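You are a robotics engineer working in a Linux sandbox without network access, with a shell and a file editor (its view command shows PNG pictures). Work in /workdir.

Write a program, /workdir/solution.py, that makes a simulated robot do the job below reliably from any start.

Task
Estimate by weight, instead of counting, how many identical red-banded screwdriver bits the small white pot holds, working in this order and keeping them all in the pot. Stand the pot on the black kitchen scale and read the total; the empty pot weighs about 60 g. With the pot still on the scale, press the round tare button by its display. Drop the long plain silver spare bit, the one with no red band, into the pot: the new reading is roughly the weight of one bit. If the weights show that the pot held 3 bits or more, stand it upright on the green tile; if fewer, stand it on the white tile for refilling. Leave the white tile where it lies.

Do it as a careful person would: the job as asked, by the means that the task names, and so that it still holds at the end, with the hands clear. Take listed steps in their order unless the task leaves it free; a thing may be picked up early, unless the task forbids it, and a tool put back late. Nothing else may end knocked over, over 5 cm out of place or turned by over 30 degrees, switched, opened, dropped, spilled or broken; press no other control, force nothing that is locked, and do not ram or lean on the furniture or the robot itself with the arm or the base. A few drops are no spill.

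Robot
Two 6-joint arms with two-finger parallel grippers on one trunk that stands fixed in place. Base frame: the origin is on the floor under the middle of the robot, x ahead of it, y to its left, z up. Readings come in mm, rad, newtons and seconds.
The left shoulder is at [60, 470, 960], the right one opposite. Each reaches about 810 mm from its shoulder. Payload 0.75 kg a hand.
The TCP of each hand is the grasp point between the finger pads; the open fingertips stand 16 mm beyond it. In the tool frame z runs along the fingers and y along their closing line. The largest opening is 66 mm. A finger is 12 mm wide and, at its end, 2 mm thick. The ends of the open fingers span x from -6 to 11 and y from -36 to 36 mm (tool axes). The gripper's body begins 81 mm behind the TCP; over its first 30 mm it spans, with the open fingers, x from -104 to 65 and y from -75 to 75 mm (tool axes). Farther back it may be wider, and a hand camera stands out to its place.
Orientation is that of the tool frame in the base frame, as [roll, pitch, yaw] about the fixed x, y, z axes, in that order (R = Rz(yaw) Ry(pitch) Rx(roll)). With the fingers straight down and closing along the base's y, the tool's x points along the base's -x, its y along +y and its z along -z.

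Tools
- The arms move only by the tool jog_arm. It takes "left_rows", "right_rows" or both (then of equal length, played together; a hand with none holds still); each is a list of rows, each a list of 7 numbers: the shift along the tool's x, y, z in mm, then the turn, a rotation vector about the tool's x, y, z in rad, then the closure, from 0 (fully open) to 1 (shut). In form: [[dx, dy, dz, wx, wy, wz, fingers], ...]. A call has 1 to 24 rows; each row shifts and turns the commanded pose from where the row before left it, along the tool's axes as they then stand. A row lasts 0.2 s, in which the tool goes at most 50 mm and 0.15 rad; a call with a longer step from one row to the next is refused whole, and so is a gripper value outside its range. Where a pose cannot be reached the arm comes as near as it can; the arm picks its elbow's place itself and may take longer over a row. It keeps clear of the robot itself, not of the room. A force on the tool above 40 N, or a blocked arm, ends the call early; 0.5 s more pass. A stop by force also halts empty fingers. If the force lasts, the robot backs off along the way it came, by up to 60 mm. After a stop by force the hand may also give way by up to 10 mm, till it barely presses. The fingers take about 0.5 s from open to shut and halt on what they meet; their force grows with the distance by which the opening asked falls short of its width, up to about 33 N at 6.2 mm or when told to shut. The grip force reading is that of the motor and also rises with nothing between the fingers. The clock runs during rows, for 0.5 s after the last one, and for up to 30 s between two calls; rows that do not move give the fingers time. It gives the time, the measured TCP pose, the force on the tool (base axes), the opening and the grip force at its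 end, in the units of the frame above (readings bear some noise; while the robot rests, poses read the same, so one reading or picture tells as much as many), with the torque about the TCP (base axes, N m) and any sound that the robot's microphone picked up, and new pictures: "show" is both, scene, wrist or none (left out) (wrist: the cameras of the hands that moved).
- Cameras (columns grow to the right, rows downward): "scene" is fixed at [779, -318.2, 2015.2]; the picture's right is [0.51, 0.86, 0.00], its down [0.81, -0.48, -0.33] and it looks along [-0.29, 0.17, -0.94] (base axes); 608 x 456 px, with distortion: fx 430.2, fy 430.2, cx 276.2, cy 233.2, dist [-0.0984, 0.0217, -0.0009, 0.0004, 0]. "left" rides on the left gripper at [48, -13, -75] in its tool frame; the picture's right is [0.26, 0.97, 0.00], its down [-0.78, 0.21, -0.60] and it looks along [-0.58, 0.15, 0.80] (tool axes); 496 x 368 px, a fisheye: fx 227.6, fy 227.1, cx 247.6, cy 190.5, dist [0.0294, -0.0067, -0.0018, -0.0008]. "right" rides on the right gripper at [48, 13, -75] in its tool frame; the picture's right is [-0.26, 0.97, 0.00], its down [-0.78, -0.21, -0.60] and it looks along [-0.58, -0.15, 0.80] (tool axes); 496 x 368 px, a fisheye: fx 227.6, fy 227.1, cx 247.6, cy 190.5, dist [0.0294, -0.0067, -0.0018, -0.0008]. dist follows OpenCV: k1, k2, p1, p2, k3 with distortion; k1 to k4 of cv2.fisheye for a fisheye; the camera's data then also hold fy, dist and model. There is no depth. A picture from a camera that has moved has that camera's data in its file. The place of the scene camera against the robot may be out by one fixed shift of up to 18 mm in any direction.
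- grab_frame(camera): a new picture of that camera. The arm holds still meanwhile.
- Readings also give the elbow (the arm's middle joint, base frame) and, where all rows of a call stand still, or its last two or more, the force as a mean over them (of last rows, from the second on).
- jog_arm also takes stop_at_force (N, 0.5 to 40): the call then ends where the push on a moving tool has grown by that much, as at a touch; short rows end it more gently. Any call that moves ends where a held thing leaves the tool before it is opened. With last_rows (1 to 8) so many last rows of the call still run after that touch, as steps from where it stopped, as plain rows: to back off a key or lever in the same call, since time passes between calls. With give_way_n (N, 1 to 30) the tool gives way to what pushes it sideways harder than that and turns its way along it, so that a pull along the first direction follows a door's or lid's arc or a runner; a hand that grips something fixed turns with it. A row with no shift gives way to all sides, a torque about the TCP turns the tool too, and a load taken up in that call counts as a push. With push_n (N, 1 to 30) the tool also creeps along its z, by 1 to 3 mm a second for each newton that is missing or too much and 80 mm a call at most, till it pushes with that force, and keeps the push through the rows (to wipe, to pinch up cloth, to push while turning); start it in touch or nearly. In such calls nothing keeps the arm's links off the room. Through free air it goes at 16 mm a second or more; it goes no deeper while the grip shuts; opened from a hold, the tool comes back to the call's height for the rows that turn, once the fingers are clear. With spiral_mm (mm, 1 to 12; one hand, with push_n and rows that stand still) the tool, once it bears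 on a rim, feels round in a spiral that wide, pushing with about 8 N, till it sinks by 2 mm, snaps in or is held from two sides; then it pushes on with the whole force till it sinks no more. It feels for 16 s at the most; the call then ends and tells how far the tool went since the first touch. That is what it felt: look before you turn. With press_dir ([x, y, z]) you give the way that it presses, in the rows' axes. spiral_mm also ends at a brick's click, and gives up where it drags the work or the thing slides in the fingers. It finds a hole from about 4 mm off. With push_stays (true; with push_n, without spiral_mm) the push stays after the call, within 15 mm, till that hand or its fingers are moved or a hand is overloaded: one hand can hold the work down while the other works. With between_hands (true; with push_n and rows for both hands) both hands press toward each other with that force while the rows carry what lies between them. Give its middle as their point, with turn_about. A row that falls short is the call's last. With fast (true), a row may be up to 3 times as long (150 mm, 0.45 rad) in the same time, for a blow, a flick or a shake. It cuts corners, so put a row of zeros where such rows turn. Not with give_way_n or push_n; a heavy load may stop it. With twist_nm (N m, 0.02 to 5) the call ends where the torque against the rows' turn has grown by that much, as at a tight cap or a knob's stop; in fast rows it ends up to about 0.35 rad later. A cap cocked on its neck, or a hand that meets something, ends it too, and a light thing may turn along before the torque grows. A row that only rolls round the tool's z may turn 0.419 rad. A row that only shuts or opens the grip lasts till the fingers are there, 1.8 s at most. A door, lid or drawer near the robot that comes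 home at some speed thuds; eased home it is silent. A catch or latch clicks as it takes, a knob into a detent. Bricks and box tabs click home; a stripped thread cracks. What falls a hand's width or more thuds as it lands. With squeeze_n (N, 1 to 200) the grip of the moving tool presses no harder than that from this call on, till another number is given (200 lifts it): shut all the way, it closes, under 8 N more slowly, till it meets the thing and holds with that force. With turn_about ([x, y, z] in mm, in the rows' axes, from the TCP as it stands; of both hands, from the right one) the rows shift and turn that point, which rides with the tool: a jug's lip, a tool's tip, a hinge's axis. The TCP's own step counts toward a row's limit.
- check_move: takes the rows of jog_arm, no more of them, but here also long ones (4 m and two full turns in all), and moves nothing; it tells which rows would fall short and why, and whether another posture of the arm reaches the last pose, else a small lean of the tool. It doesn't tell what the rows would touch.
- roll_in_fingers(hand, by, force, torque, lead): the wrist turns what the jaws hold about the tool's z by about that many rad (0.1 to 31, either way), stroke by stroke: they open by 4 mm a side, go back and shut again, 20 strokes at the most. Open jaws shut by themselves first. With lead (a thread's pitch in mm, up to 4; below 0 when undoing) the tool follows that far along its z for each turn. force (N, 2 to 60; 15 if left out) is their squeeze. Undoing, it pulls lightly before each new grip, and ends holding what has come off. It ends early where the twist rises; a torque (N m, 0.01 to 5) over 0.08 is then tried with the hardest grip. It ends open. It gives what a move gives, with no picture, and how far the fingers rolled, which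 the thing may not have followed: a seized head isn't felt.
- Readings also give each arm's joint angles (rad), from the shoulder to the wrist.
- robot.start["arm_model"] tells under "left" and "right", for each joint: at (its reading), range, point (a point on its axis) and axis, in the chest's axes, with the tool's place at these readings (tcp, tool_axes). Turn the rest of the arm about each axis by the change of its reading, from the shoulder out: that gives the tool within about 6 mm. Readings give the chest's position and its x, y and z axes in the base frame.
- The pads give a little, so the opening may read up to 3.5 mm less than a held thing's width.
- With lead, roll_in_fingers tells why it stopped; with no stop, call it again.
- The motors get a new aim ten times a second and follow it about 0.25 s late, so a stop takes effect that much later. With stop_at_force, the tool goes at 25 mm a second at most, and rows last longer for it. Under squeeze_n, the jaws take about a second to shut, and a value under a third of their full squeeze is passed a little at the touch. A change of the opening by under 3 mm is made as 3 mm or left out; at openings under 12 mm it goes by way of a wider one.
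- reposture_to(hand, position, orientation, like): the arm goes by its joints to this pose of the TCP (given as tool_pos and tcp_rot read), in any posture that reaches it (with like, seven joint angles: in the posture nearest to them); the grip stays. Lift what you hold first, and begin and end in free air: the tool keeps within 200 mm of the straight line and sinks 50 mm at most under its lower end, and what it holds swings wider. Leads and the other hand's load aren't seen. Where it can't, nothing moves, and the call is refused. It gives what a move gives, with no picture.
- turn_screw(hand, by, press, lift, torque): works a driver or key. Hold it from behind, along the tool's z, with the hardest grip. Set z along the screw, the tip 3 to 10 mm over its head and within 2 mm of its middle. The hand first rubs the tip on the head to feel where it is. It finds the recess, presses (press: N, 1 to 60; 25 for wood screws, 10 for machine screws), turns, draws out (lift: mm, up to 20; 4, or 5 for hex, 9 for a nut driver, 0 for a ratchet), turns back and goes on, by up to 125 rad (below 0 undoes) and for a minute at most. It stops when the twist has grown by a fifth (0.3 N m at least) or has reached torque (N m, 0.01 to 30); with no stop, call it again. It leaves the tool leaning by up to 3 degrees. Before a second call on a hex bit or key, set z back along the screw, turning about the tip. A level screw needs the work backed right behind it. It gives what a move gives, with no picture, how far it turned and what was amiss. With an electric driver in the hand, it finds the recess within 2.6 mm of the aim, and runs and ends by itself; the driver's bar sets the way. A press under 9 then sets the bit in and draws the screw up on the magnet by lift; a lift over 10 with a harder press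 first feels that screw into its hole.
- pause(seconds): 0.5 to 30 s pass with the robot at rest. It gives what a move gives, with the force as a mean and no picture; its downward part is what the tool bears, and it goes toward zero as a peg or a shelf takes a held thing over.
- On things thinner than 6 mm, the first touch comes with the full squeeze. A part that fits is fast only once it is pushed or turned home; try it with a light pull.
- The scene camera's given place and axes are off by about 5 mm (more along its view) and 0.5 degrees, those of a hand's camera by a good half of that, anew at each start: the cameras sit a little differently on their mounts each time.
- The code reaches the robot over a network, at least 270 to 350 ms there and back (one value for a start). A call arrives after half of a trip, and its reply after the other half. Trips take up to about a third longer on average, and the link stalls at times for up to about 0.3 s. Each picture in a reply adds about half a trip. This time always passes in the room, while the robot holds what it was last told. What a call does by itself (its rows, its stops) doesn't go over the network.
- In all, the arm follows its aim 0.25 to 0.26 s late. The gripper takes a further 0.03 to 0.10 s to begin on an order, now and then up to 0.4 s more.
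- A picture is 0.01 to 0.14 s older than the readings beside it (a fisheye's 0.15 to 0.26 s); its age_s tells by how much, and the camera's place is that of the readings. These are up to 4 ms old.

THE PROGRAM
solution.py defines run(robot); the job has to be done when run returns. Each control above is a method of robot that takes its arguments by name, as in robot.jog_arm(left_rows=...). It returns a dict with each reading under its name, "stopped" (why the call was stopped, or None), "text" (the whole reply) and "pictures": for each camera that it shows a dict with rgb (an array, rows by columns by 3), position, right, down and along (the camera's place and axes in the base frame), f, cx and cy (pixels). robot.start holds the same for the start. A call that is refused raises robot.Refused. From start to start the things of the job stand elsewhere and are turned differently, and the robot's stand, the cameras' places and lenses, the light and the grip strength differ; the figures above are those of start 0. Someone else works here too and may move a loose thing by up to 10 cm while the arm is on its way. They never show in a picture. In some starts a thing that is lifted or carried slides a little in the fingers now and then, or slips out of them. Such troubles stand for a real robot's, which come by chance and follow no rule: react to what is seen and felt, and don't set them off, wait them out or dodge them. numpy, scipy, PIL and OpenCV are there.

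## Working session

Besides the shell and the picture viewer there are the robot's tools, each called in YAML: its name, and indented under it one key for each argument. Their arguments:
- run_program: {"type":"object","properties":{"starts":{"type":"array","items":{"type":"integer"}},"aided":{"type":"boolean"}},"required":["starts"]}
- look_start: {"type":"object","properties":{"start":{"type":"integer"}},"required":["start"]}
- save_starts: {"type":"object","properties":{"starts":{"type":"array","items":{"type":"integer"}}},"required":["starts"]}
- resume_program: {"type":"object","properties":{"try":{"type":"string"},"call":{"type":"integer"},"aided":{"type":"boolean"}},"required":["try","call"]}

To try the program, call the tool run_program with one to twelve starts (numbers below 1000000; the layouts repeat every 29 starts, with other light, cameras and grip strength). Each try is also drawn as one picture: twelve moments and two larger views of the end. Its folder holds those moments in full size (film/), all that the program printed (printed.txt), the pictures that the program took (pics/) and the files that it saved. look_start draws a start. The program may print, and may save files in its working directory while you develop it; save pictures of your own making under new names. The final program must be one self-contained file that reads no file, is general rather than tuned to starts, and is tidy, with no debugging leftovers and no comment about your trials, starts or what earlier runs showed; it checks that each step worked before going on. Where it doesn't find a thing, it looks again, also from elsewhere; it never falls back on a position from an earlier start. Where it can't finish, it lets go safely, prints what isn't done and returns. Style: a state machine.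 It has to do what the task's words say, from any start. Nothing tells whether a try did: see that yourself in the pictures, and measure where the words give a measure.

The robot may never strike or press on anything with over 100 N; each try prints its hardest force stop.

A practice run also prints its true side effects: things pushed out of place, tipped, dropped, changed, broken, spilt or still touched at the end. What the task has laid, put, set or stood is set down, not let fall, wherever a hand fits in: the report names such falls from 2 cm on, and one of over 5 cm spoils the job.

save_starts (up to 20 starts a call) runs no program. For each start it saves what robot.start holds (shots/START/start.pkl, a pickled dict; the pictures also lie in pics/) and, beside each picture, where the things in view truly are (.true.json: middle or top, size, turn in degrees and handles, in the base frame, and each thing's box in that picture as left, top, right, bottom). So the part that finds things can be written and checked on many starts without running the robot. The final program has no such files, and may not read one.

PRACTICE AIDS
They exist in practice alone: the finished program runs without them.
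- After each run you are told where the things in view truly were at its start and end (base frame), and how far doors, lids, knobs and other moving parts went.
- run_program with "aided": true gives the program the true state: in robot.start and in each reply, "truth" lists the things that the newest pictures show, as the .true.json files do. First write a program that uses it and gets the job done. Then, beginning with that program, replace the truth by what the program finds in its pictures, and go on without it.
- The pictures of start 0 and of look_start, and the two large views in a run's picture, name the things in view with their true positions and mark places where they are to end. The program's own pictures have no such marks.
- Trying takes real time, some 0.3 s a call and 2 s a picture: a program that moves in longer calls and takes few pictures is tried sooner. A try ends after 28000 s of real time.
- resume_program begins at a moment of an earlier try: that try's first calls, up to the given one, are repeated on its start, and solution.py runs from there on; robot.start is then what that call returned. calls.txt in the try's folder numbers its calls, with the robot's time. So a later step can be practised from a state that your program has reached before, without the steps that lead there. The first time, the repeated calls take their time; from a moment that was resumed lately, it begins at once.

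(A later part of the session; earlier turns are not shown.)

```bash
cd /workdir && cat src/a_head.py src/b_view.py
```

```text
"""Estimate by weight how many bits the pot holds, then stand it on the matching tile.

The scene camera finds the things roughly. Before a hand acts on a thing, the thing's outline
is fitted in that hand's camera, which also corrects the hand's read orientation. The job itself
is the state machine in class Job. Lengths are in mm and angles in rad, in the base frame.
"""
from collections import Counter
from dataclasses import dataclass
from enum import Enum
from functools import lru_cache
from itertools import product

import cv2
import numpy as np
from scipy.optimize import least_squares
from scipy.spatial.transform import Rotation

UP = np.array([0.0, 0.0, 1.0])
DEG = np.pi / 180

# The task.
EMPTY_POT_GRAMS = 60.0
ENOUGH_BITS = 3

# The things. A thing's own frame has its origin in the middle of its foot.
BENCH_Z, BENCH_EDGE = 860.0, 500.0
BENCH_X = (470.0, 830.0)            # the part of the room that is searched
BENCH_Y = (-760.0, 620.0)
POT_HEIGHT, POT_RIM, POT_FOOT, POT_WALL = 50.0, 39.5, 35.0, 2.0
POT_SLOPE = (POT_RIM - POT_FOOT) / POT_HEIGHT
SCALE_SIZE, SCALE_HEIGHT, SCALE_CORNER = (170.0, 220.0), 18.0, 22.0
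PAN_SIZE, PAN_MIDDLE = (146.0, 140.0), np.array([0.0, -18.0, SCALE_HEIGHT])
LOGO_MIDDLE = np.array([0.0, -92.0, SCALE_HEIGHT])
DISPLAY_SIZE, DISPLAY_MIDDLE = (61.0, 25.0), np.array([0.0, 86.3, 19.5])
BUTTON_TOP = np.array([-55.0, 86.0, 21.0])
TILE_SIZE, TILE_HEIGHT = (150.0, 74.0), 8.0
BIT_SIZE, BIT_HEIGHT = (50.0, 7.0), 6.4
TILES = ("green tile", "white tile")
TOPS = {"scale": SCALE_HEIGHT, "green tile": TILE_HEIGHT, "white tile": TILE_HEIGHT}
FOOTPRINTS = {"scale": (SCALE_SIZE, SCALE_CORNER), "pot": ((2 * POT_RIM,) * 2, POT_RIM), "bit": (BIT_SIZE, 0.0),
              "green tile": (TILE_SIZE, 0.0), "white tile": (TILE_SIZE, 0.0)}

# The gripper, in the tool frame; a finger's y counts from its gripping face.
FULL_OPENING = 66.0
FINGERTIP = np.array([3.8, 0.0, 16.0])
FINGER_EDGE = np.array([[16.0, 21.8, -25.0], [8.7, 0.3, 16.7], [-1.0, -0.1, 15.5], [-22.9, 6.0, -45.0]])
FINGER_SOLIDS = (
    np.array([[8.7, 0, 16.7], [-1, 0, 15.5], [19, 28, -37], [19, 5, -37], [-30, 8, -62], [-30, 32, -62]]),
    np.array([[x, y, z] for x, z in ((19, -37), (25, -42), (28, -48), (27, -56), (10, -75), (-20, -60))
              for y in (3, 26)]),
)

# Moving.
GENTLE, FAST = 18.0, 38.0           # mm a row
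CLEAR_HEIGHT = BENCH_Z + 130.0      # an empty hand travels at least this high
TILTS = np.arange(10, 56, 3) * DEG  # of the fingers from straight down
CARRY_HEIGHT = BENCH_Z + SCALE_HEIGHT + 16.0    # of the carried pot's foot
POT_GRIP_DEPTH, POT_OPENING, BIT_OPENING = 19.0, 42.0, 22.0


def turn(vector):
    """The rotation matrix (or matrices) of a rotation vector (or vectors)."""
    return Rotation.from_rotvec(vector).as_matrix()


def turn_vector(matrix):
    return Rotation.from_matrix(matrix).as_rotvec()


def heading(angle):
    return np.array([np.cos(angle), np.sin(angle), 0.0])


def level_distance(a, b):
    return float(np.hypot(*(np.asarray(a) - b)[:2]))


def ramp(value, low, high):
    return np.clip((value - low) / (high - low), 0.0, 1.0)


class Setback(Exception):
    """A step did not work out."""


@dataclass
class Pose:
    place: np.ndarray
    axes: np.ndarray                # as columns

    def to_base(self, points):
        return np.asarray(points) @ self.axes.T + self.place

    def to_own(self, points):
        return (np.asarray(points) - self.place) @ self.axes

    @property
    def slant(self):
        """The angle between the pose's z and the vertical."""
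        return np.arccos(min(abs(self.axes[2, 2]), 1.0))

    def shifted(self, shift):
        return Pose(self.place + shift, self.axes)

    def back(self, distance):
        return self.shifted(-distance * self.axes[:, 2])


@dataclass
class Thing(Pose):
    kind: str                       # "pot", "scale", "green tile", "white tile" or "bit"

    @classmethod
    def upright(cls, kind, place, yaw=0.0):
        return cls(place, turn(UP * yaw), kind)

    @property
    def yaw(self):
        return np.arctan2(self.axes[1, 0], self.axes[0, 0])

    def distance(self, points):
        """How far these points lie beyond the thing's footprint; below 0 over it."""
        size, corner = FOOTPRINTS[self.kind]
        beyond = np.abs(self.to_own(points)[..., :2]) - np.array(size) / 2 + corner
        return np.linalg.norm(np.maximum(beyond, 0), axis=-1) + np.minimum(beyond.max(-1), 0) - corner


# ---------------------------------------------------------------------------------------------
# Pictures

class View:
    """A picture with its camera's pose, and the two features that tell things from the bench:
    how light a pixel is, and how pale (free of the bench's orange)."""

    def __init__(self, picture):
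        self.lens = picture
        self.eye = np.array(picture["position"], float)
        self.axes = Rotation.from_matrix([picture[k] for k in ("right", "down", "along")]).as_matrix()
        self.pivot = self.eye
        self.from_hand = picture["model"] == "fisheye"
        self.rgb = np.asarray(picture["rgb"], np.float32)
        soft = cv2.GaussianBlur(self.rgb, (0, 0), 0.7)
        self.light = np.log(soft.mean(2) + 25)
        self.pale = np.log((soft[..., 2] + 20) / (soft[..., 0] + 20))
        self.hidden = np.ones(self.light.shape, np.float32)
        self.hidden[2:-2, 2:-2] = 0
        if self.from_hand:
            rows, columns = np.indices(self.light.shape)
            height, width = self.light.shape
            self.hidden[np.hypot(columns - width / 2, rows - height / 2) > 0.485 * width] = 1

    def carry(self, old, new):
        """Move the camera along with a frame that goes from one pose to another."""
        self.eye, self.axes = new.to_base(old.to_own(self.eye)), self.axes @ old.axes @ new.axes.T

    def project(self, points):
        x, y, z = np.moveaxis((points - self.eye) @ self.axes.T, -1, 0)
        k = self.lens["dist"]
        if self.from_hand:
            radius = np.hypot(x, y) + 1e-9
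            angle = np.minimum(np.arctan2(radius, z), 1.6)
            a2 = angle * angle
            gain = angle * (1 + a2 * (k[0] + a2 * (k[1] + a2 * (k[2] + a2 * k[3])))) / radius
            u, v = gain * x, gain * y
        else:
            x, y = x / z, y / z
            r2 = np.minimum(x * x + y * y, 2.0)
            gain = 1 + r2 * (k[0] + r2 * (k[1] + r2 * k[4]))
            u = gain * x + 2 * k[2] * x * y + k[3] * (r2 + 2 * x * x)
            v = gain * y + 2 * k[3] * x * y + k[2] * (r2 + 2 * y * y)
        return np.stack([self.lens["f"] * u + self.lens["cx"], self.lens["fy"] * v + self.lens["cy"]], -1)

    @staticmethod
    def sample(image, pixels):
        """The image's values at a grid of pixels."""
        return cv2.remap(image, pixels.astype(np.float32), None, cv2.INTER_LINEAR,
                         borderMode=cv2.BORDER_REPLICATE)

    def hide(self, solid, margin=4):
        """Leave out of all fits what lies behind this convex solid."""
        share = np.linspace(0, 1, 5)[:, None, None, None]
        points = (solid[:, None] * share + solid[None] * (1 - share)).reshape(-1, 3)
        hull = cv2.convexHull(np.round(self.project(points)).astype(np.int32))
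        cv2.fillConvexPoly(self.hidden, hull, 1.0)
        cv2.polylines(self.hidden, [hull], True, 1.0, 2 * margin)

    def normals(self, points, tangents):
        """Where outline points appear, and the outline's outward normals there."""
        pixels = self.project(points)
        along = self.project(points + 0.3 * tangents) - pixels
        along /= np.linalg.norm(along, axis=1)[:, None] + 1e-9
        return pixels, np.stack([-along[:, 1], along[:, 0]], 1)

    def contrast(self, pixels, normals, gains, gap):
        """How much each pixel looks like an outline of the kind that its gains describe
        (1 is a clear edge), and whether it is in sight."""
        inner, outer = pixels - gap * normals, pixels + gap * normals
        light_in, light_out = self.sample(self.light, inner), self.sample(self.light, outer)
        paler = self.sample(self.pale, inner) - self.sample(self.pale, outer)
        line = self.sample(self.light, pixels) - np.maximum(light_in, light_out)
        strength = (np.maximum(gains[..., 0] * paler, 0) + np.maximum(gains[..., 1] * (light_in - light_out), 0)
                    + np.maximum(gains[..., 2] * line, 0))
        seen = self.sample(self.hidden, inner) + self.sample(self.hidden, outer) < 0.1
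        return strength * seen, seen

    def edges(self, pixels, normals, gains, reach):
        """The best edge along each normal: its offset in pixels, its strength, and if in sight."""
        steps = np.arange(-reach - 0.5, reach + 0.6, 0.5)
        grid = pixels[:, None] + normals[:, None] * steps[:, None]
        strength, seen = self.contrast(grid, normals[:, None], gains[:, None], 1.5)
        best = (strength * np.exp(-0.5 * (steps / reach) ** 2))[:, 1:-1].argmax(1) + 1
        before, peak, after = (strength[np.arange(len(best)), best + i] for i in (-1, 0, 1))
        shift = np.clip(0.5 * (before - after) / np.minimum(before - 2 * peak + after, -1e-6), -1, 1)
        return steps[best] + 0.5 * shift, peak, seen[:, len(steps) // 2]


# ---------------------------------------------------------------------------------------------
# Outlines: points, tangents (anticlockwise as the camera sees them) and gains for
# [paler inside, lighter inside, a thin light line], all in the thing's own frame.

def rectangle(size, middle, step, corner=0.0):
    """Points round a level rectangle, and its outward normals there."""
    points, normals = [], []
    for side in range(4):
        out, along = heading(side * np.pi / 2), heading((side + 1) * np.pi / 2)
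        depth, half = size[side % 2] / 2, size[1 - side % 2] / 2 - max(corner, 1.5)
        for s in np.linspace(-half, half, max(3, int(2 * half / step))):
            points.append(out * depth + along * s)
            normals.append(out)
        for angle in np.linspace(0, np.pi / 2, 6)[1:-1] if corner else ():
            normals.append(heading(side * np.pi / 2 + angle))
            points.append(out * (depth - corner) + along * half + normals[-1] * corner)
    return np.array(points) + middle, np.array(normals)


def outline_part(points, tangents, gains):
    return points, tangents, np.broadcast_to(gains, (len(points), 3))


def pot_outline(eye):
    angles = np.linspace(0, 2 * np.pi, 56, endpoint=False)
    out = np.stack([np.cos(angles), np.sin(angles), 0 * angles], 1)
    along = np.cross(UP, out)
    rim, foot = out * POT_RIM + UP * POT_HEIGHT, out * POT_FOOT
    facing = ((out - POT_SLOPE * UP) * (eye - rim)).sum(1) / np.linalg.norm(eye - rim, axis=1)
    far, near, gains = facing < 0, facing > 0.12, [5.0, 2.0, 0.0]
    parts = [outline_part(rim[far], along[far], gains),
             outline_part(foot[~far], along[~far], gains),
             outline_part((rim - out * POT_WALL / 2)[near], along[near], [0.0, 0.0, 8.0])]
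    cosine = (POT_FOOT + POT_SLOPE * eye[2]) / max(np.hypot(*eye[:2]), 1e-6)
    for side in (1, -1) if abs(cosine) < 0.9 else ():
        flank = heading(np.arctan2(eye[1], eye[0]) + side * np.arccos(cosine))
        rise = flank * POT_SLOPE + UP
        heights = np.linspace(4, POT_HEIGHT - 4, 9)[:, None]
        parts.append(outline_part(flank * POT_FOOT + rise * heights, np.tile(side * rise, (9, 1)), gains))
    return parts


def scale_outline(eye):
    points, out = rectangle(SCALE_SIZE, UP * SCALE_HEIGHT, 6.0, SCALE_CORNER)
    side_shows = ((eye - points) * out).sum(1) > 0.25 * (eye[2] - SCALE_HEIGHT)
    window, window_out = rectangle(DISPLAY_SIZE, DISPLAY_MIDDLE, 3.5)
    return [outline_part(points, np.cross(UP, out), np.where(side_shows[:, None], [4.0, 0, 0], [2.0, -2.0, 0])),
            outline_part(window, np.cross(UP, window_out), [0.0, 2.5, 0.0])]


def tile_outline(eye):
    points, out = rectangle(TILE_SIZE, UP * TILE_HEIGHT, 5.0)
    side_shows = ((eye - points) * out).sum(1) > 0.25 * eye[2]
    return [outline_part(points, np.cross(UP, out), np.where(side_shows[:, None], [0, 4.0, 0], [3.0, 2.0, 0]))]


def finger_outline(opening):
    points, tangents = [], []
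    for side in (1, -1):
        corners = finger_points(FINGER_EDGE, opening, side)
        for a, b, shares in zip(corners, corners[1:], ((0.1, 0.93, 14), (0.2, 0.8, 5), (0.05, 0.75, 16))):
            points += [a + share * (b - a) for share in np.linspace(*shares)]
            tangents += [side * (b - a) / np.linalg.norm(b - a)] * shares[2]
    return np.array(points), np.array(tangents)


OUTLINES = {"pot": pot_outline, "scale": scale_outline, "green tile": tile_outline, "white tile": tile_outline}


def outline(thing, eye):
    return [np.concatenate(column) for column in zip(*OUTLINES[thing.kind](thing.to_own(eye)))]


@dataclass
class Fit:
    thing: Thing
    camera_turn: np.ndarray         # how the camera is turned about its pivot from its given pose
    support: float                  # the share of the outline in sight that lies on an edge
    in_sight: float                 # the share of the outline that is in sight

    def project(self, view, points):
        """Where points of the thing's own frame appear."""
        return view.project((self.thing.to_base(points) - view.pivot) @ turn(self.camera_turn) + view.pivot)


def fit_outline(view, guess, spread, tries=1500):
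    """Fit a thing's outline to a picture. Spread tells how far off the guess may be: sideways,
    in height, in lean, in yaw, and in the turn of the camera."""
    spread = np.diag(np.array(spread, float)[[0, 0, 1, 2, 2, 3, 4, 4, 4]])
    spread = spread[spread.any(1)]

    def placed(points, changes):
        changes = np.atleast_2d(changes) @ spread
        world = points @ (turn(changes[:, 3:6]) @ guess.axes).transpose(0, 2, 1)
        world += (guess.place + changes[:, :3] - view.pivot)[:, None]
        return world @ turn(changes[:, 6:]) + view.pivot

    def moved(change):
        return Thing(guess.place + (change @ spread)[:3], turn((change @ spread)[3:6]) @ guess.axes, guess.kind)

    def traced(change):
        eye = turn((change @ spread)[6:]) @ (view.eye - view.pivot) + view.pivot
        points, tangents, gains = outline(moved(change), eye)
        world = placed(points, change)[0]
        return (points, gains, *view.normals(world, placed(points + tangents, change)[0] - world))

    def polish(change):
        for reach in (5.0, 3.0, 2.0):
            points, gains, pixels, normals = traced(change)
            offsets, strength, seen = view.edges(pixels, normals, gains, reach)
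            targets = pixels + offsets[:, None] * normals
            weights = ramp(strength, 0.25, 0.8) * seen

            def misfit(trial):
                errors = ((view.project(placed(points, trial)[0]) - targets) * normals).sum(1)
                return np.r_[weights * errors / np.sqrt(1 + (3 * errors / reach) ** 2), 1.2 * trial]

            change = least_squares(misfit, change, max_nfev=8).x
        _, gains, pixels, normals = traced(change)
        offsets, strength, seen = view.edges(pixels, normals, gains, 3.0)
        on_edge = ramp(strength, 0.2, 0.5) * ramp(np.abs(offsets), 2.0, 1.0) * seen
        return Fit(moved(change), (change @ spread)[6:], on_edge.sum() / max(seen.sum(), 15), seen.mean())

    random = np.random.default_rng(0)
    changes, best = random.normal(size=(tries, len(spread))), np.zeros(len(spread))
    size = np.ptp(traced(best)[2], axis=0).max()
    for gap, jitter in ((10.0, 0.35), (7.0, 0.2), (5.0, 0.1), (3.0, 0.05)):
        points, gains, _, normals = traced(best)
        strength, seen = view.contrast(view.project(placed(points[::2], changes)), normals[::2], gains[::2],
                                       np.clip(size / 12, 2.0, gap))
        score = (np.minimum(strength, 1.0) + 0.3 * ~seen).mean(1) - 0.004 * (changes ** 2).sum(1)
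        leaders = changes[np.argsort(-score)[:tries // 40]]
        best = leaders[0]
        changes = np.repeat(leaders, 20, axis=0)
        changes[1:] += jitter * random.normal(size=changes[1:].shape) * random.uniform(size=(len(changes) - 1, 1))
    return max((polish(change) for change in leaders[:9:4]), key=lambda fit: fit.support * np.sqrt(fit.in_sight))
```

```bash
cd /workdir && cat src/e_arm.py src/f_plan.py
```

```text
# ---------------------------------------------------------------------------------------------
# An arm

def tool_axes(azimuth, tilt=0.0, lean=0.0, roll=0.0):
    """Fingers down, then tilted toward the azimuth, leaned to its left and rolled about themselves."""
    return (turn(UP * azimuth) @ turn([lean, 0, 0]) @ turn([0, -tilt, 0]) @ np.diag([-1.0, 1.0, -1.0])
            @ turn(UP * roll))


def finger_points(points, opening, side):
    return (points + [0, opening / 2, 0]) * [1, side, 1]


class Arm:
    """Moves one arm to poses. The joints are soft, so each command leads its joint by the lag
    that is expected for the way it moves, and what lag remains is learned after each move."""

    JOINTS = [0, 1, 3, 4, 5, 6]
    # Lag in mrad of a [rising, falling] joint, per [1, level reach of upper arm, forearm, hand].
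    LAG = np.array([[[-3, 0, 0, 0], [11, 10, -14, 4], [-10, 0, 11, -2], [-1, 0, 0, 0], [-6, 0, 0, 7], [-3, 0, 0, 0]],
                    [[2, 0, 0, 0], [6, 26, 22, 5], [-39, 0, 55, -3], [4, 0, 0, 0], [2, 0, 0, 6], [1, 0, 0, 0]]])

    def __init__(self, robot, name):
        self.robot, self.name = robot, name
        self.side = 1 if name == "right" else -1        # the side of the arm on which the bench's middle lies
        model, chest = robot.start["arm_model"][name], np.array(robot.start["chest position"])
        self.zero, self.limits, axes, points = (np.array(model[k])[self.JOINTS] for k in ("at", "range", "axis", "point"))
        self.joint_axes, self.joint_points = axes / np.linalg.norm(axes, axis=1)[:, None], points + chest
        self.zero_pose = Pose(model["tcp"] + chest, Rotation.from_matrix(np.transpose(model["tool_axes"])).as_matrix())
        self.shoulder = self.joint_points[1]
        self.links = np.linalg.norm(np.diff([*self.joint_points[[1, 2, 4]], self.zero_pose.place], axis=0), axis=1)
        self.rest = Pose(self.shoulder + [240.0, -70.0 * self.side, 160.0], tool_axes(0.0))
        self.misread = np.zeros(6)      # by how much the joints truly stand beyond their readings
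        self.calibrated = False
        self.mount_error, self.mount_support = np.zeros(3), 0.0
        self.extra_lag, self.trim, self.falling = np.zeros((2, 6)), np.zeros(6), np.zeros(6, int)
        self.opening, self.aim = FULL_OPENING, None
        self.take_readings(robot.start)
        self.home_posture = self.posture
        self.fit_camera_mount(robot.start["pictures"][name])

    # Kinematics

    def forward(self, joints):
        """The read pose at these joint angles, and each joint's axis and a point on it."""
        whole, shift, axes, points = np.eye(3), np.zeros(3), [], []
        turns = turn(self.joint_axes * (joints - self.zero)[:, None])
        for step, axis, point in zip(turns, self.joint_axes, self.joint_points):
            axes.append(whole @ axis)
            points.append(whole @ point + shift)
            shift, whole = shift + whole @ (point - step @ point), whole @ step
        return Pose(whole @ self.zero_pose.place + shift, whole @ self.zero_pose.axes), np.array(axes), np.array(points)

    def inverse(self, pose, joints):
        """The joint angles nearest to the given ones at which the arm reads this pose."""
        for _ in range(60):
            now, axes, points = self.forward(joints)
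            error = np.r_[pose.place - now.place, 200 * turn_vector(pose.axes @ now.axes.T)]
            if np.abs(error).max() < 0.02:
                return joints
            jacobian = np.hstack([np.cross(axes, now.place - points), 200 * axes])
            step = np.linalg.solve(jacobian @ jacobian.T + 9 * np.eye(6), jacobian @ error)
            joints = joints + step * min(1.0, 0.2 / np.abs(step).max())
        raise Setback(f"the {self.name} arm cannot reach there")

    def true_axes(self, joints):
        """The hand's true axes within its read ones."""
        return self.forward(joints)[0].axes.T @ self.forward(joints + self.misread)[0].axes

    def bearing(self, place):
        x, y, _ = place - self.shoulder
        return np.arctan2(y, x)

    def slack(self, pose):
        """By how much the arm is short of its full stretch at this pose."""
        wrist = pose.back(self.links[2]).place
        return self.links[:2].sum() - np.linalg.norm(wrist - self.shoulder)

    def path(self, start, goal, step):
        """Poses from start to goal that sweep round the shoulder."""
        def coordinates(pose):
            azimuth = self.bearing(pose.place)
            return np.r_[level_distance(pose.place, self.shoulder), azimuth, pose.place[2],
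                         turn_vector(tool_axes(azimuth).T @ pose.axes)]

        first, last = coordinates(start), coordinates(goal)
        length = max(np.linalg.norm(goal.place - start.place), 350 * np.linalg.norm(turn_vector(start.axes.T @ goal.axes)))
        for radius, azimuth, height, *tilt in np.linspace(first, last, int(length / step) + 2)[1:]:
            yield Pose(np.r_[self.shoulder[:2], height] + radius * heading(azimuth), tool_axes(azimuth) @ turn(tilt))

    # Readings

    def take_readings(self, reply):
        self.read = Pose(np.array(reply[f"{self.name}_tool_pos"], float),
                         Rotation.from_euler("xyz", reply[f"{self.name}_tcp_rot"]).as_matrix())
        self.posture = list(reply[f"{self.name}_joint angles"])
        self.joints = self.inverse(self.read, np.array(self.posture)[self.JOINTS])
        self.pose = Pose(self.read.place, self.read.axes @ self.true_axes(self.joints))
        self.width = reply[f"{self.name}_width"]

    # Moving

    @property
    def parked(self):
        return self.aim is not None and np.linalg.norm(self.read.place - self.rest.place) < 40

    def park(self):
        """Let go, and draw back to the side, out of the scene camera's way."""
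        if self.aim is None:
            self.set_aim(self.rest, self.home_posture)
        elif not self.parked:
            self.set_opening(max(self.opening, min(self.width + 14, FULL_OPENING)))
            try:
                self.move(self.lifted(self.pose))
                self.opening = FULL_OPENING
                self.move(self.rest, step=FAST)
            except Setback:
                self.play([self.read.back(70).shifted(30 * UP)])
                self.set_aim(self.rest, self.home_posture)

    def set_aim(self, pose, posture):
        """Command a pose outright; rows then count from it."""
        self.aim = self.read
        orientation = Rotation.from_matrix(pose.axes).as_euler("xyz")
        reply = self.robot.reposture_to(hand=self.name, position=pose.place.tolist(),
                                        orientation=orientation.tolist(), like=posture)
        self.take_readings(reply)
        self.aim = self.read if reply["stopped"] else pose

    def command(self, joints):
        """The pose to command so that the arm comes to rest at these joint angles."""
        pose, _, points = self.forward(joints)
        reaches = [level_distance(p, self.shoulder) for p in (points[1], points[2], points[4], pose.place)]
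        lag = self.LAG @ np.r_[1, np.diff(reaches) / self.links] / 1000 + self.extra_lag
        led = joints - lag[self.falling, np.arange(6)] + self.trim
        if (led < self.limits[:, 0]).any() or (led > self.limits[:, 1]).any():
            raise Setback(f"a joint of the {self.name} arm is at its limit")
        return self.forward(led)[0]

    def play(self, commands):
        """Send commanded poses as rows. Returns why the arm was stopped, if it was."""
        rows, closure, aim = [], 1 - self.opening / FULL_OPENING, self.aim
        for command in commands:
            shift, twist = command.place - aim.place, turn_vector(aim.axes.T @ command.axes)
            count = int(max(np.linalg.norm(shift) / 48, np.linalg.norm(twist) / 0.14)) + 1
            for part in range(count):
                axes = aim.axes @ turn(twist * part / count)
                rows.append([*(shift @ axes / count).tolist(), *(twist / count).tolist(), closure])
            aim = command
        rows += [[0.0] * 6 + [closure]] * 2
        for first in range(0, len(rows), 24):
            reply = self.robot.jog_arm(**{f"{self.name}_rows": rows[first:first + 24]})
            self.take_readings(reply)
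            if reply["stopped"]:
                self.set_aim(self.command(self.joints), self.posture)
                return reply["stopped"]
        self.aim = aim
        return None

    def joint_path(self, goals, step):
        joints, here, path = self.joints, self.pose, []
        for goal in goals:
            for pose in self.path(here, goal, step):
                for _ in range(2):
                    joints = self.inverse(Pose(pose.place, pose.axes @ self.true_axes(joints).T), joints)
                path.append(joints)
            here = goal
        return path

    def follow(self, path):
        """Run along a path of joint angles. Returns why the arm was stopped, if it was, and each
        joint's last run without turning back."""
        last, run, commands = self.joints, np.zeros(6), []
        for joints in path:
            moved = np.abs(joints - last) > 0.0015
            turned = moved & ((joints < last) != self.falling)
            run = np.where(turned, 0, run) + moved * np.abs(joints - last)
            last = np.where(moved, joints, last)
            self.falling, self.trim = self.falling ^ turned, self.trim * ~turned
            commands.append(self.command(joints))
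        return self.play(commands), run

    def move(self, *goals, step=GENTLE):
        """Pass through these true poses in free air."""
        path = self.joint_path(goals, step)
        self.trim = np.zeros(6)
        stopped, run = self.follow(path)
        for _ in range(3):
            # Near full stretch the joints' friction alone can read as a force.
            if stopped and "force" in stopped and self.slack(self.pose) < 55:
                nearest = np.argmin([np.abs(joints - self.joints).max() for joints in path])
                stopped, run = self.follow(path[nearest:])
        if stopped:
            raise Setback(f"the {self.name} arm was {stopped}")
        learned = 0.5 * (run > 0.025) * (self.joints - path[-1])
        self.extra_lag[self.falling, np.arange(6)] += learned.clip(-0.005, 0.005)
        self.trim = learned.clip(-0.005, 0.005)

    def reach(self, goal, tolerance):
        """Move to the goal, then correct till the hand is within the tolerance along each axis."""
        self.move(goal)
        for _ in range(3):
            if (np.abs(self.read.place - goal.place) < tolerance).all():
                break
            joints = self.joint_path([goal], GENTLE)[-1]
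            self.trim = self.trim + (joints - self.joints) * ((joints < self.joints) == self.falling)
            self.follow([joints])

    @staticmethod
    def lifted(pose):
        """This pose, drawn back along the fingers to a height at which the hand clears everything."""
        return pose.back(max(CLEAR_HEIGHT - pose.place[2], 0.0) / -pose.axes[2, 2])

    def travel(self, goal):
        self.move(self.lifted(self.pose), self.lifted(goal), goal, step=FAST)

    def lower_to_touch(self, goal, beyond=20.0):
        """From just above the goal, go down until the hand no longer follows, and tell if it did."""
        heights = [self.read.place[2]] * 2
        for depth in np.arange(-3.0, beyond, 3.0):
            stopped, _ = self.follow(self.joint_path([goal.shifted(-depth * UP)], GENTLE))
            heights.append(self.read.place[2])
            lag = heights[-1] - goal.place[2] + depth
            if stopped or (depth > -3.0 and heights[-3] - heights[-1] < 2.2 and lag > 5.0):
                return True
        return False

    def press(self, give):
        """Press down by so many mm of the joints' give; 0 takes the load off."""
        self.play([self.command(self.joints).shifted(-give * UP)])

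    def set_opening(self, opening):
        if opening != self.opening:
            self.opening = opening
            if self.play([self.aim]):
                self.play([self.aim])

    # Seeing

    def fit_camera_mount(self, picture):
        """Find where the camera truly sits on the hand from the outline of the open fingers."""
        view = View(picture)
        view.carry(self.read, Pose(np.zeros(3), np.eye(3)))
        points, tangents = finger_outline(self.width)
        gains, shift = np.tile([0.0, -2.0, 0.0], (len(points), 1)), np.zeros(3)
        for reach in (14.0, 10.0, 6.0, 4.0, 3.0):
            pixels, normals = view.normals(points + shift, tangents)
            offsets, strength, seen = view.edges(pixels, normals, gains, reach)
            targets, weights = pixels + offsets[:, None] * normals, ramp(strength, 0.2, 0.6) * seen
            result = least_squares(
                lambda trial: np.r_[weights * ((view.project(points + trial) - targets) * normals).sum(1), 0.15 * trial],
                shift, loss="soft_l1", f_scale=0.5)
            shift = result.x
        support = np.mean(weights * (np.abs(result.fun[:-3]) < 0.8))
        if support > self.mount_support:
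            self.mount_error, self.mount_support = shift, support

    def look(self):
        picture = self.robot.grab_frame(camera=self.name)["pictures"][self.name]
        if self.width > 60 and self.mount_support < 0.9:
            self.fit_camera_mount(picture)
        view, pose = View(picture), self.pose
        view.carry(self.read, Pose(pose.to_base(-self.mount_error), pose.axes))
        view.pivot = pose.place
        for solid in FINGER_SOLIDS:
            for side in (1, -1):
                view.hide(pose.to_base(finger_points(solid, self.width, side)))
        return view

    def learn_orientation(self, camera_turn):
        """Put a turn of the camera from its read pose down to the three joints of the wrist."""
        wrist_axes = self.forward(self.joints)[1][3:]
        self.misread[3:] += np.linalg.solve(wrist_axes @ wrist_axes.T + 0.005 * np.eye(3), wrist_axes @ camera_turn)
        self.pose = Pose(self.read.place, self.read.axes @ self.true_axes(self.joints))
        self.calibrated = True


# ---------------------------------------------------------------------------------------------
# Choosing poses and routes

def effort(arm, pose):
    """How hard a pose is: far tilted fingers and a straight elbow both count against it."""
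    slack = arm.slack(pose)
    return (pose.slant / (10 * DEG)) ** 2 + (max(45 - slack, 0) / 10) ** 2 if slack > 5 else np.inf


def cheapest(options, purpose):
    """The choice of least cost among (cost, choice) pairs."""
    cost, choice = min(options, key=lambda option: option[0], default=(np.inf, None))
    if cost == np.inf:
        raise Setback(f"there is no way to {purpose}")
    return choice


def pointing(axes, point, in_hand=FINGERTIP):
    """The pose with these axes that brings a point of the hand to a point of the room."""
    return Pose(point - axes @ in_hand, axes)


@lru_cache(maxsize=None)
def hand_points(opening):
    """Points on the parts of the hand that are the first to meet anything."""
    share = np.linspace(0, 1, 24)[:, None, None]
    edges = (FINGER_SOLIDS[0][[0, 0, 1, 1]] * (1 - share) + FINGER_SOLIDS[0][2:] * share).reshape(-1, 3)
    finger = np.vstack([edges, FINGER_SOLIDS[1]])
    body = [[x, y, -81] for x in np.linspace(-104, 65, 12) for y in np.linspace(-75, 75, 11)]
    return np.vstack([finger_points(finger, opening, 1), finger_points(finger, opening, -1), body])


def wall_gap(pot, points):
    """The least distance of these points from the pot's wall."""
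    x, y, z = pot.to_own(points).T
    wall = POT_FOOT + POT_SLOPE * np.minimum(z, POT_HEIGHT) - POT_WALL / 2
    return np.hypot(np.hypot(x, y) - wall, np.maximum(z - POT_HEIGHT, 0)).min() - POT_WALL / 2


def clears(pot, pose, opening, margin=14.0):
    """Whether the hand keeps off the pot as it comes in along its fingers to this pose."""
    points = hand_points(opening)
    return pot is None or all(wall_gap(pot, pose.back(back).to_base(points)) > margin for back in range(0, 61, 15))


def pot_solid(pot):
    ring = np.array([heading(angle) for angle in np.linspace(0, 2 * np.pi, 12, endpoint=False)])
    return pot.to_base(np.vstack([ring * POT_FOOT, ring * POT_RIM + UP * POT_HEIGHT]))


def looking_poses(arm, point, distance, swing, pot):
    """Poses from which the hand's camera sees the point clear of the fingers, with their cost."""
    for tilt, farther in product(TILTS, (0.0, 20.0, 40.0)):
        pose = pointing(tool_axes(arm.bearing(point) + swing, tilt), point, np.array([12.0, 0.0, distance + farther]))
        cost = effort(arm, pose) + farther / 4
        if cost < np.inf and clears(pot, pose, FULL_OPENING):
            yield cost, pose


def wall_grip(arm, place, tilt, axis=UP):
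    """The pose that pinches the side wall of a pot that stands at this place with this axis."""
    azimuth = arm.bearing(place) + arm.side * 15 * DEG
    along_wall = POT_GRIP_DEPTH * np.tan(tilt) / 2
    radius = POT_RIM - POT_SLOPE * POT_GRIP_DEPTH - POT_WALL / 2 - along_wall ** 2 / (2 * POT_RIM)
    tip = (along_wall * heading(azimuth) + arm.side * radius * heading(azimuth + np.pi / 2)
           + (POT_HEIGHT - POT_GRIP_DEPTH) * UP)
    return pointing(tool_axes(azimuth, tilt, -arm.side * POT_SLOPE), place + turn(np.cross(UP, axis)) @ tip)


def carrying_tilt(arm, places):
    """The tilt of the one grip that best holds the pot over all these places."""
    return cheapest(((max(effort(arm, wall_grip(arm, np.r_[place[:2], CARRY_HEIGHT], tilt)) for place in places), tilt)
                     for tilt in TILTS), "carry the pot")


def least_gap(things, points, level):
    """The least distance of these points from the things that rise above this level."""
    gaps = [wall_gap(things["pot"], points)]
    for kind in TOPS.keys() & things.keys():
        if BENCH_Z + TOPS[kind] > level + 5:
            above = points[:, 2] - things[kind].place[2] - TOPS[kind]
            gaps.append(np.hypot(np.maximum(things[kind].distance(points), 0), np.maximum(above, 0)).min())
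    return min(gaps)


@dataclass
class BitGrip:
    axes: np.ndarray
    shift: np.ndarray               # of the fingertips from the bit's middle
    opening: float
    lies: np.ndarray                # the bit's direction once the fingers have closed on it

    def pose(self, bit):
        return pointing(self.axes, bit.place + self.shift)

    @property
    def ends(self):
        """Where the held bit's ends are in the tool frame."""
        along = np.array([-0.5, 0.5]) * BIT_SIZE[0] - self.shift @ self.lies
        return FINGERTIP + (np.outer(along, self.lies) + BIT_HEIGHT / 2 * UP) @ self.axes

    @property
    def release(self):
        """The opening at which the fingers just clear the bit."""
        return 13.0 if self.opening < BIT_SIZE[0] else BIT_SIZE[0] + 7.0


def bit_grips(arm, bit):
    """Ways to take the lying bit, with their cost: across it, at best in the middle, or by its ends."""
    bearing, lengthwise, tilts = arm.bearing(bit.place), heading(bit.yaw), np.arange(-10, 56, 5) * DEG

    def outward(angle):
        return bearing + (angle - bearing + np.pi / 2) % np.pi - np.pi / 2

    for tilt, skew, lean in product(tilts, np.arange(-30, 31, 15) * DEG, np.arange(-14, 15, 7) * DEG):
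        azimuth = outward(bit.yaw + skew)
        axes = tool_axes(azimuth, tilt, lean)
        cost = effort(arm, pointing(axes, bit.place).back(25)) + (skew / (8 * DEG)) ** 2 + (lean / (4 * DEG)) ** 2
        for along, opening in product((0.0, 9.0, -9.0, 17.0, -17.0), (BIT_OPENING, 16.0)):
            if skew == 0 or opening == BIT_OPENING:
                lies = heading(azimuth) * np.sign(heading(azimuth) @ lengthwise)
                yield cost + abs(along) / 2 + BIT_OPENING - opening, BitGrip(axes, along * lengthwise, opening, lies)
    for tilt, aside in product(np.arange(-30, 56, 5) * DEG, (0.0, 3.0, -3.0)):
        azimuth = outward(bit.yaw + np.pi / 2)
        grip = BitGrip(tool_axes(azimuth, tilt), aside * heading(azimuth), BIT_SIZE[0] + 13, lengthwise)
        yield effort(arm, grip.pose(bit).back(25)) + 25 + abs(aside), grip


def drop_poses(arm, pot, grip):
    """Poses that hold the bit low in the pot, with their cost."""
    ends = grip.ends
    points = np.vstack([hand_points(grip.release), ends])
    for tilt, height in product(TILTS, np.arange(24.0, 55.0, 3.0)):
        pose = pointing(tool_axes(arm.bearing(pot.place), tilt), pot.place, ends.mean(0))
        pose = pose.shifted(UP * (pot.place[2] + height - pose.to_base(ends)[:, 2].min()))
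        gap = wall_gap(pot, pose.to_base(points))
        cost = effort(arm, pose.shifted(UP * (POT_HEIGHT + 10 - height))) + height - 2 * min(gap, 12)
        if gap > 5 and cost < np.inf:
            yield cost, pose


def reaches_into(arm, pot):
    return strain(arm, pot.place) < 3


def best_bit_grip(arms, things):
    """The easiest arm and grip that keep the hand off the other things, at best of an arm that
    reaches into the pot."""
    bit, pot = things["bit"], things["pot"]
    options = [(cost + 60 * (not reaches_into(arm, pot)), arm, grip)
               for arm in arms for cost, grip in bit_grips(arm, bit)]
    options = sorted((option for option in options if option[0] < np.inf), key=lambda option: option[0])
    for margin in (4.0, 1.5):
        for _, arm, grip in options:
            pose = grip.pose(bit)
            ways = ((pose, grip.opening), (pose.shifted(10 * UP), grip.opening), (pose.back(35), FULL_OPENING))
            if (all(least_gap(things, at.to_base(hand_points(opening)), bit.place[2]) > margin for at, opening in ways)
                    and (not reaches_into(arm, pot) or any(drop_poses(arm, pot, grip)))):
                return arm, grip
    raise Setback("there is no way to take the bit")


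def relay_poses(arm, other, grip, things):
    """Poses that lay the held bit on the bench in line with the other arm, each with the bit as
    it then lies, and their cost."""
    spots = free_spots(things)
    spots = spots[spots[:, 2] == BENCH_Z]
    for spot in spots[np.argsort(strain(other, spots) + 4 * strain(arm, spots))[:12]]:
        for half_turn, aside, roll in product((0, np.pi), np.array([-15, 0, 15]) * DEG, np.arange(-30, 31, 5) * DEG):
            yaw = other.bearing(spot) + half_turn + aside
            axes = turn(UP * (yaw - np.arctan2(*grip.lies[1::-1]))) @ turn(grip.lies * roll) @ grip.axes
            pose = pointing(axes, spot + BIT_HEIGHT / 2 * UP, grip.ends.mean(0))
            twist = np.linalg.norm(turn_vector(tool_axes(arm.bearing(spot)).T @ axes))
            yield (effort(arm, pose.shifted(25 * UP)) + 10 * strain(other, spot) + 4 * twist ** 2 + 4 * abs(aside),
                   (pose, Thing.upright("bit", spot, yaw)))


def strain(arm, places):
    """How near the limit of its reach an arm is when it works on a pot at these places."""
    return np.exp((np.linalg.norm((places - arm.shoulder)[..., :2], axis=-1) - 732) / 14)


def route(arms, start, goal, spots):
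    """The cost of bringing the pot to the goal, the arm that takes it first, and the spot where
    that arm leaves it for the other one (None if it goes all the way)."""
    options = [(1 + max(strain(arm, start), strain(arm, goal)), arm, None) for arm in arms]
    for first, second in (arms, arms[::-1]):
        costs = (2 + np.maximum(strain(first, start), strain(first, spots))
                 + np.maximum(strain(second, spots), strain(second, goal)))
        options.append((costs.min(), first, spots[costs.argmin()]))
    return min(options, key=lambda option: option[0])


def pan_spots(scale):
    """Places where the pot stands well within the scale's pan."""
    steps = np.linspace(-1, 1, 7)
    return scale.to_base([PAN_MIDDLE + [30 * x, 27 * y, 0] for x, y in product(steps, steps) if x * x + y * y < 1.5])


def free_spots(things):
    """Places on the bench, or on the scale clear of its button, where the pot can wait for the other arm."""
    x, y = np.meshgrid(np.arange(BENCH_EDGE + POT_FOOT + 12, 680, 4), np.arange(-240, 240, 4))
    spots, scale = np.stack([x.ravel(), y.ravel(), np.full(x.size, BENCH_Z)], 1), things["scale"]
    on_bench = np.min([thing.distance(spots) for kind, thing in things.items() if kind != "pot"], 0) > POT_FOOT + 10
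    from_button = np.linalg.norm((spots - scale.to_base(BUTTON_TOP))[:, :2], axis=1)
    on_scale = (scale.distance(spots) < -POT_FOOT - 2) & (from_button > POT_FOOT + 18)
    return np.vstack([spots[on_bench], spots[on_scale] + SCALE_HEIGHT * UP])
```

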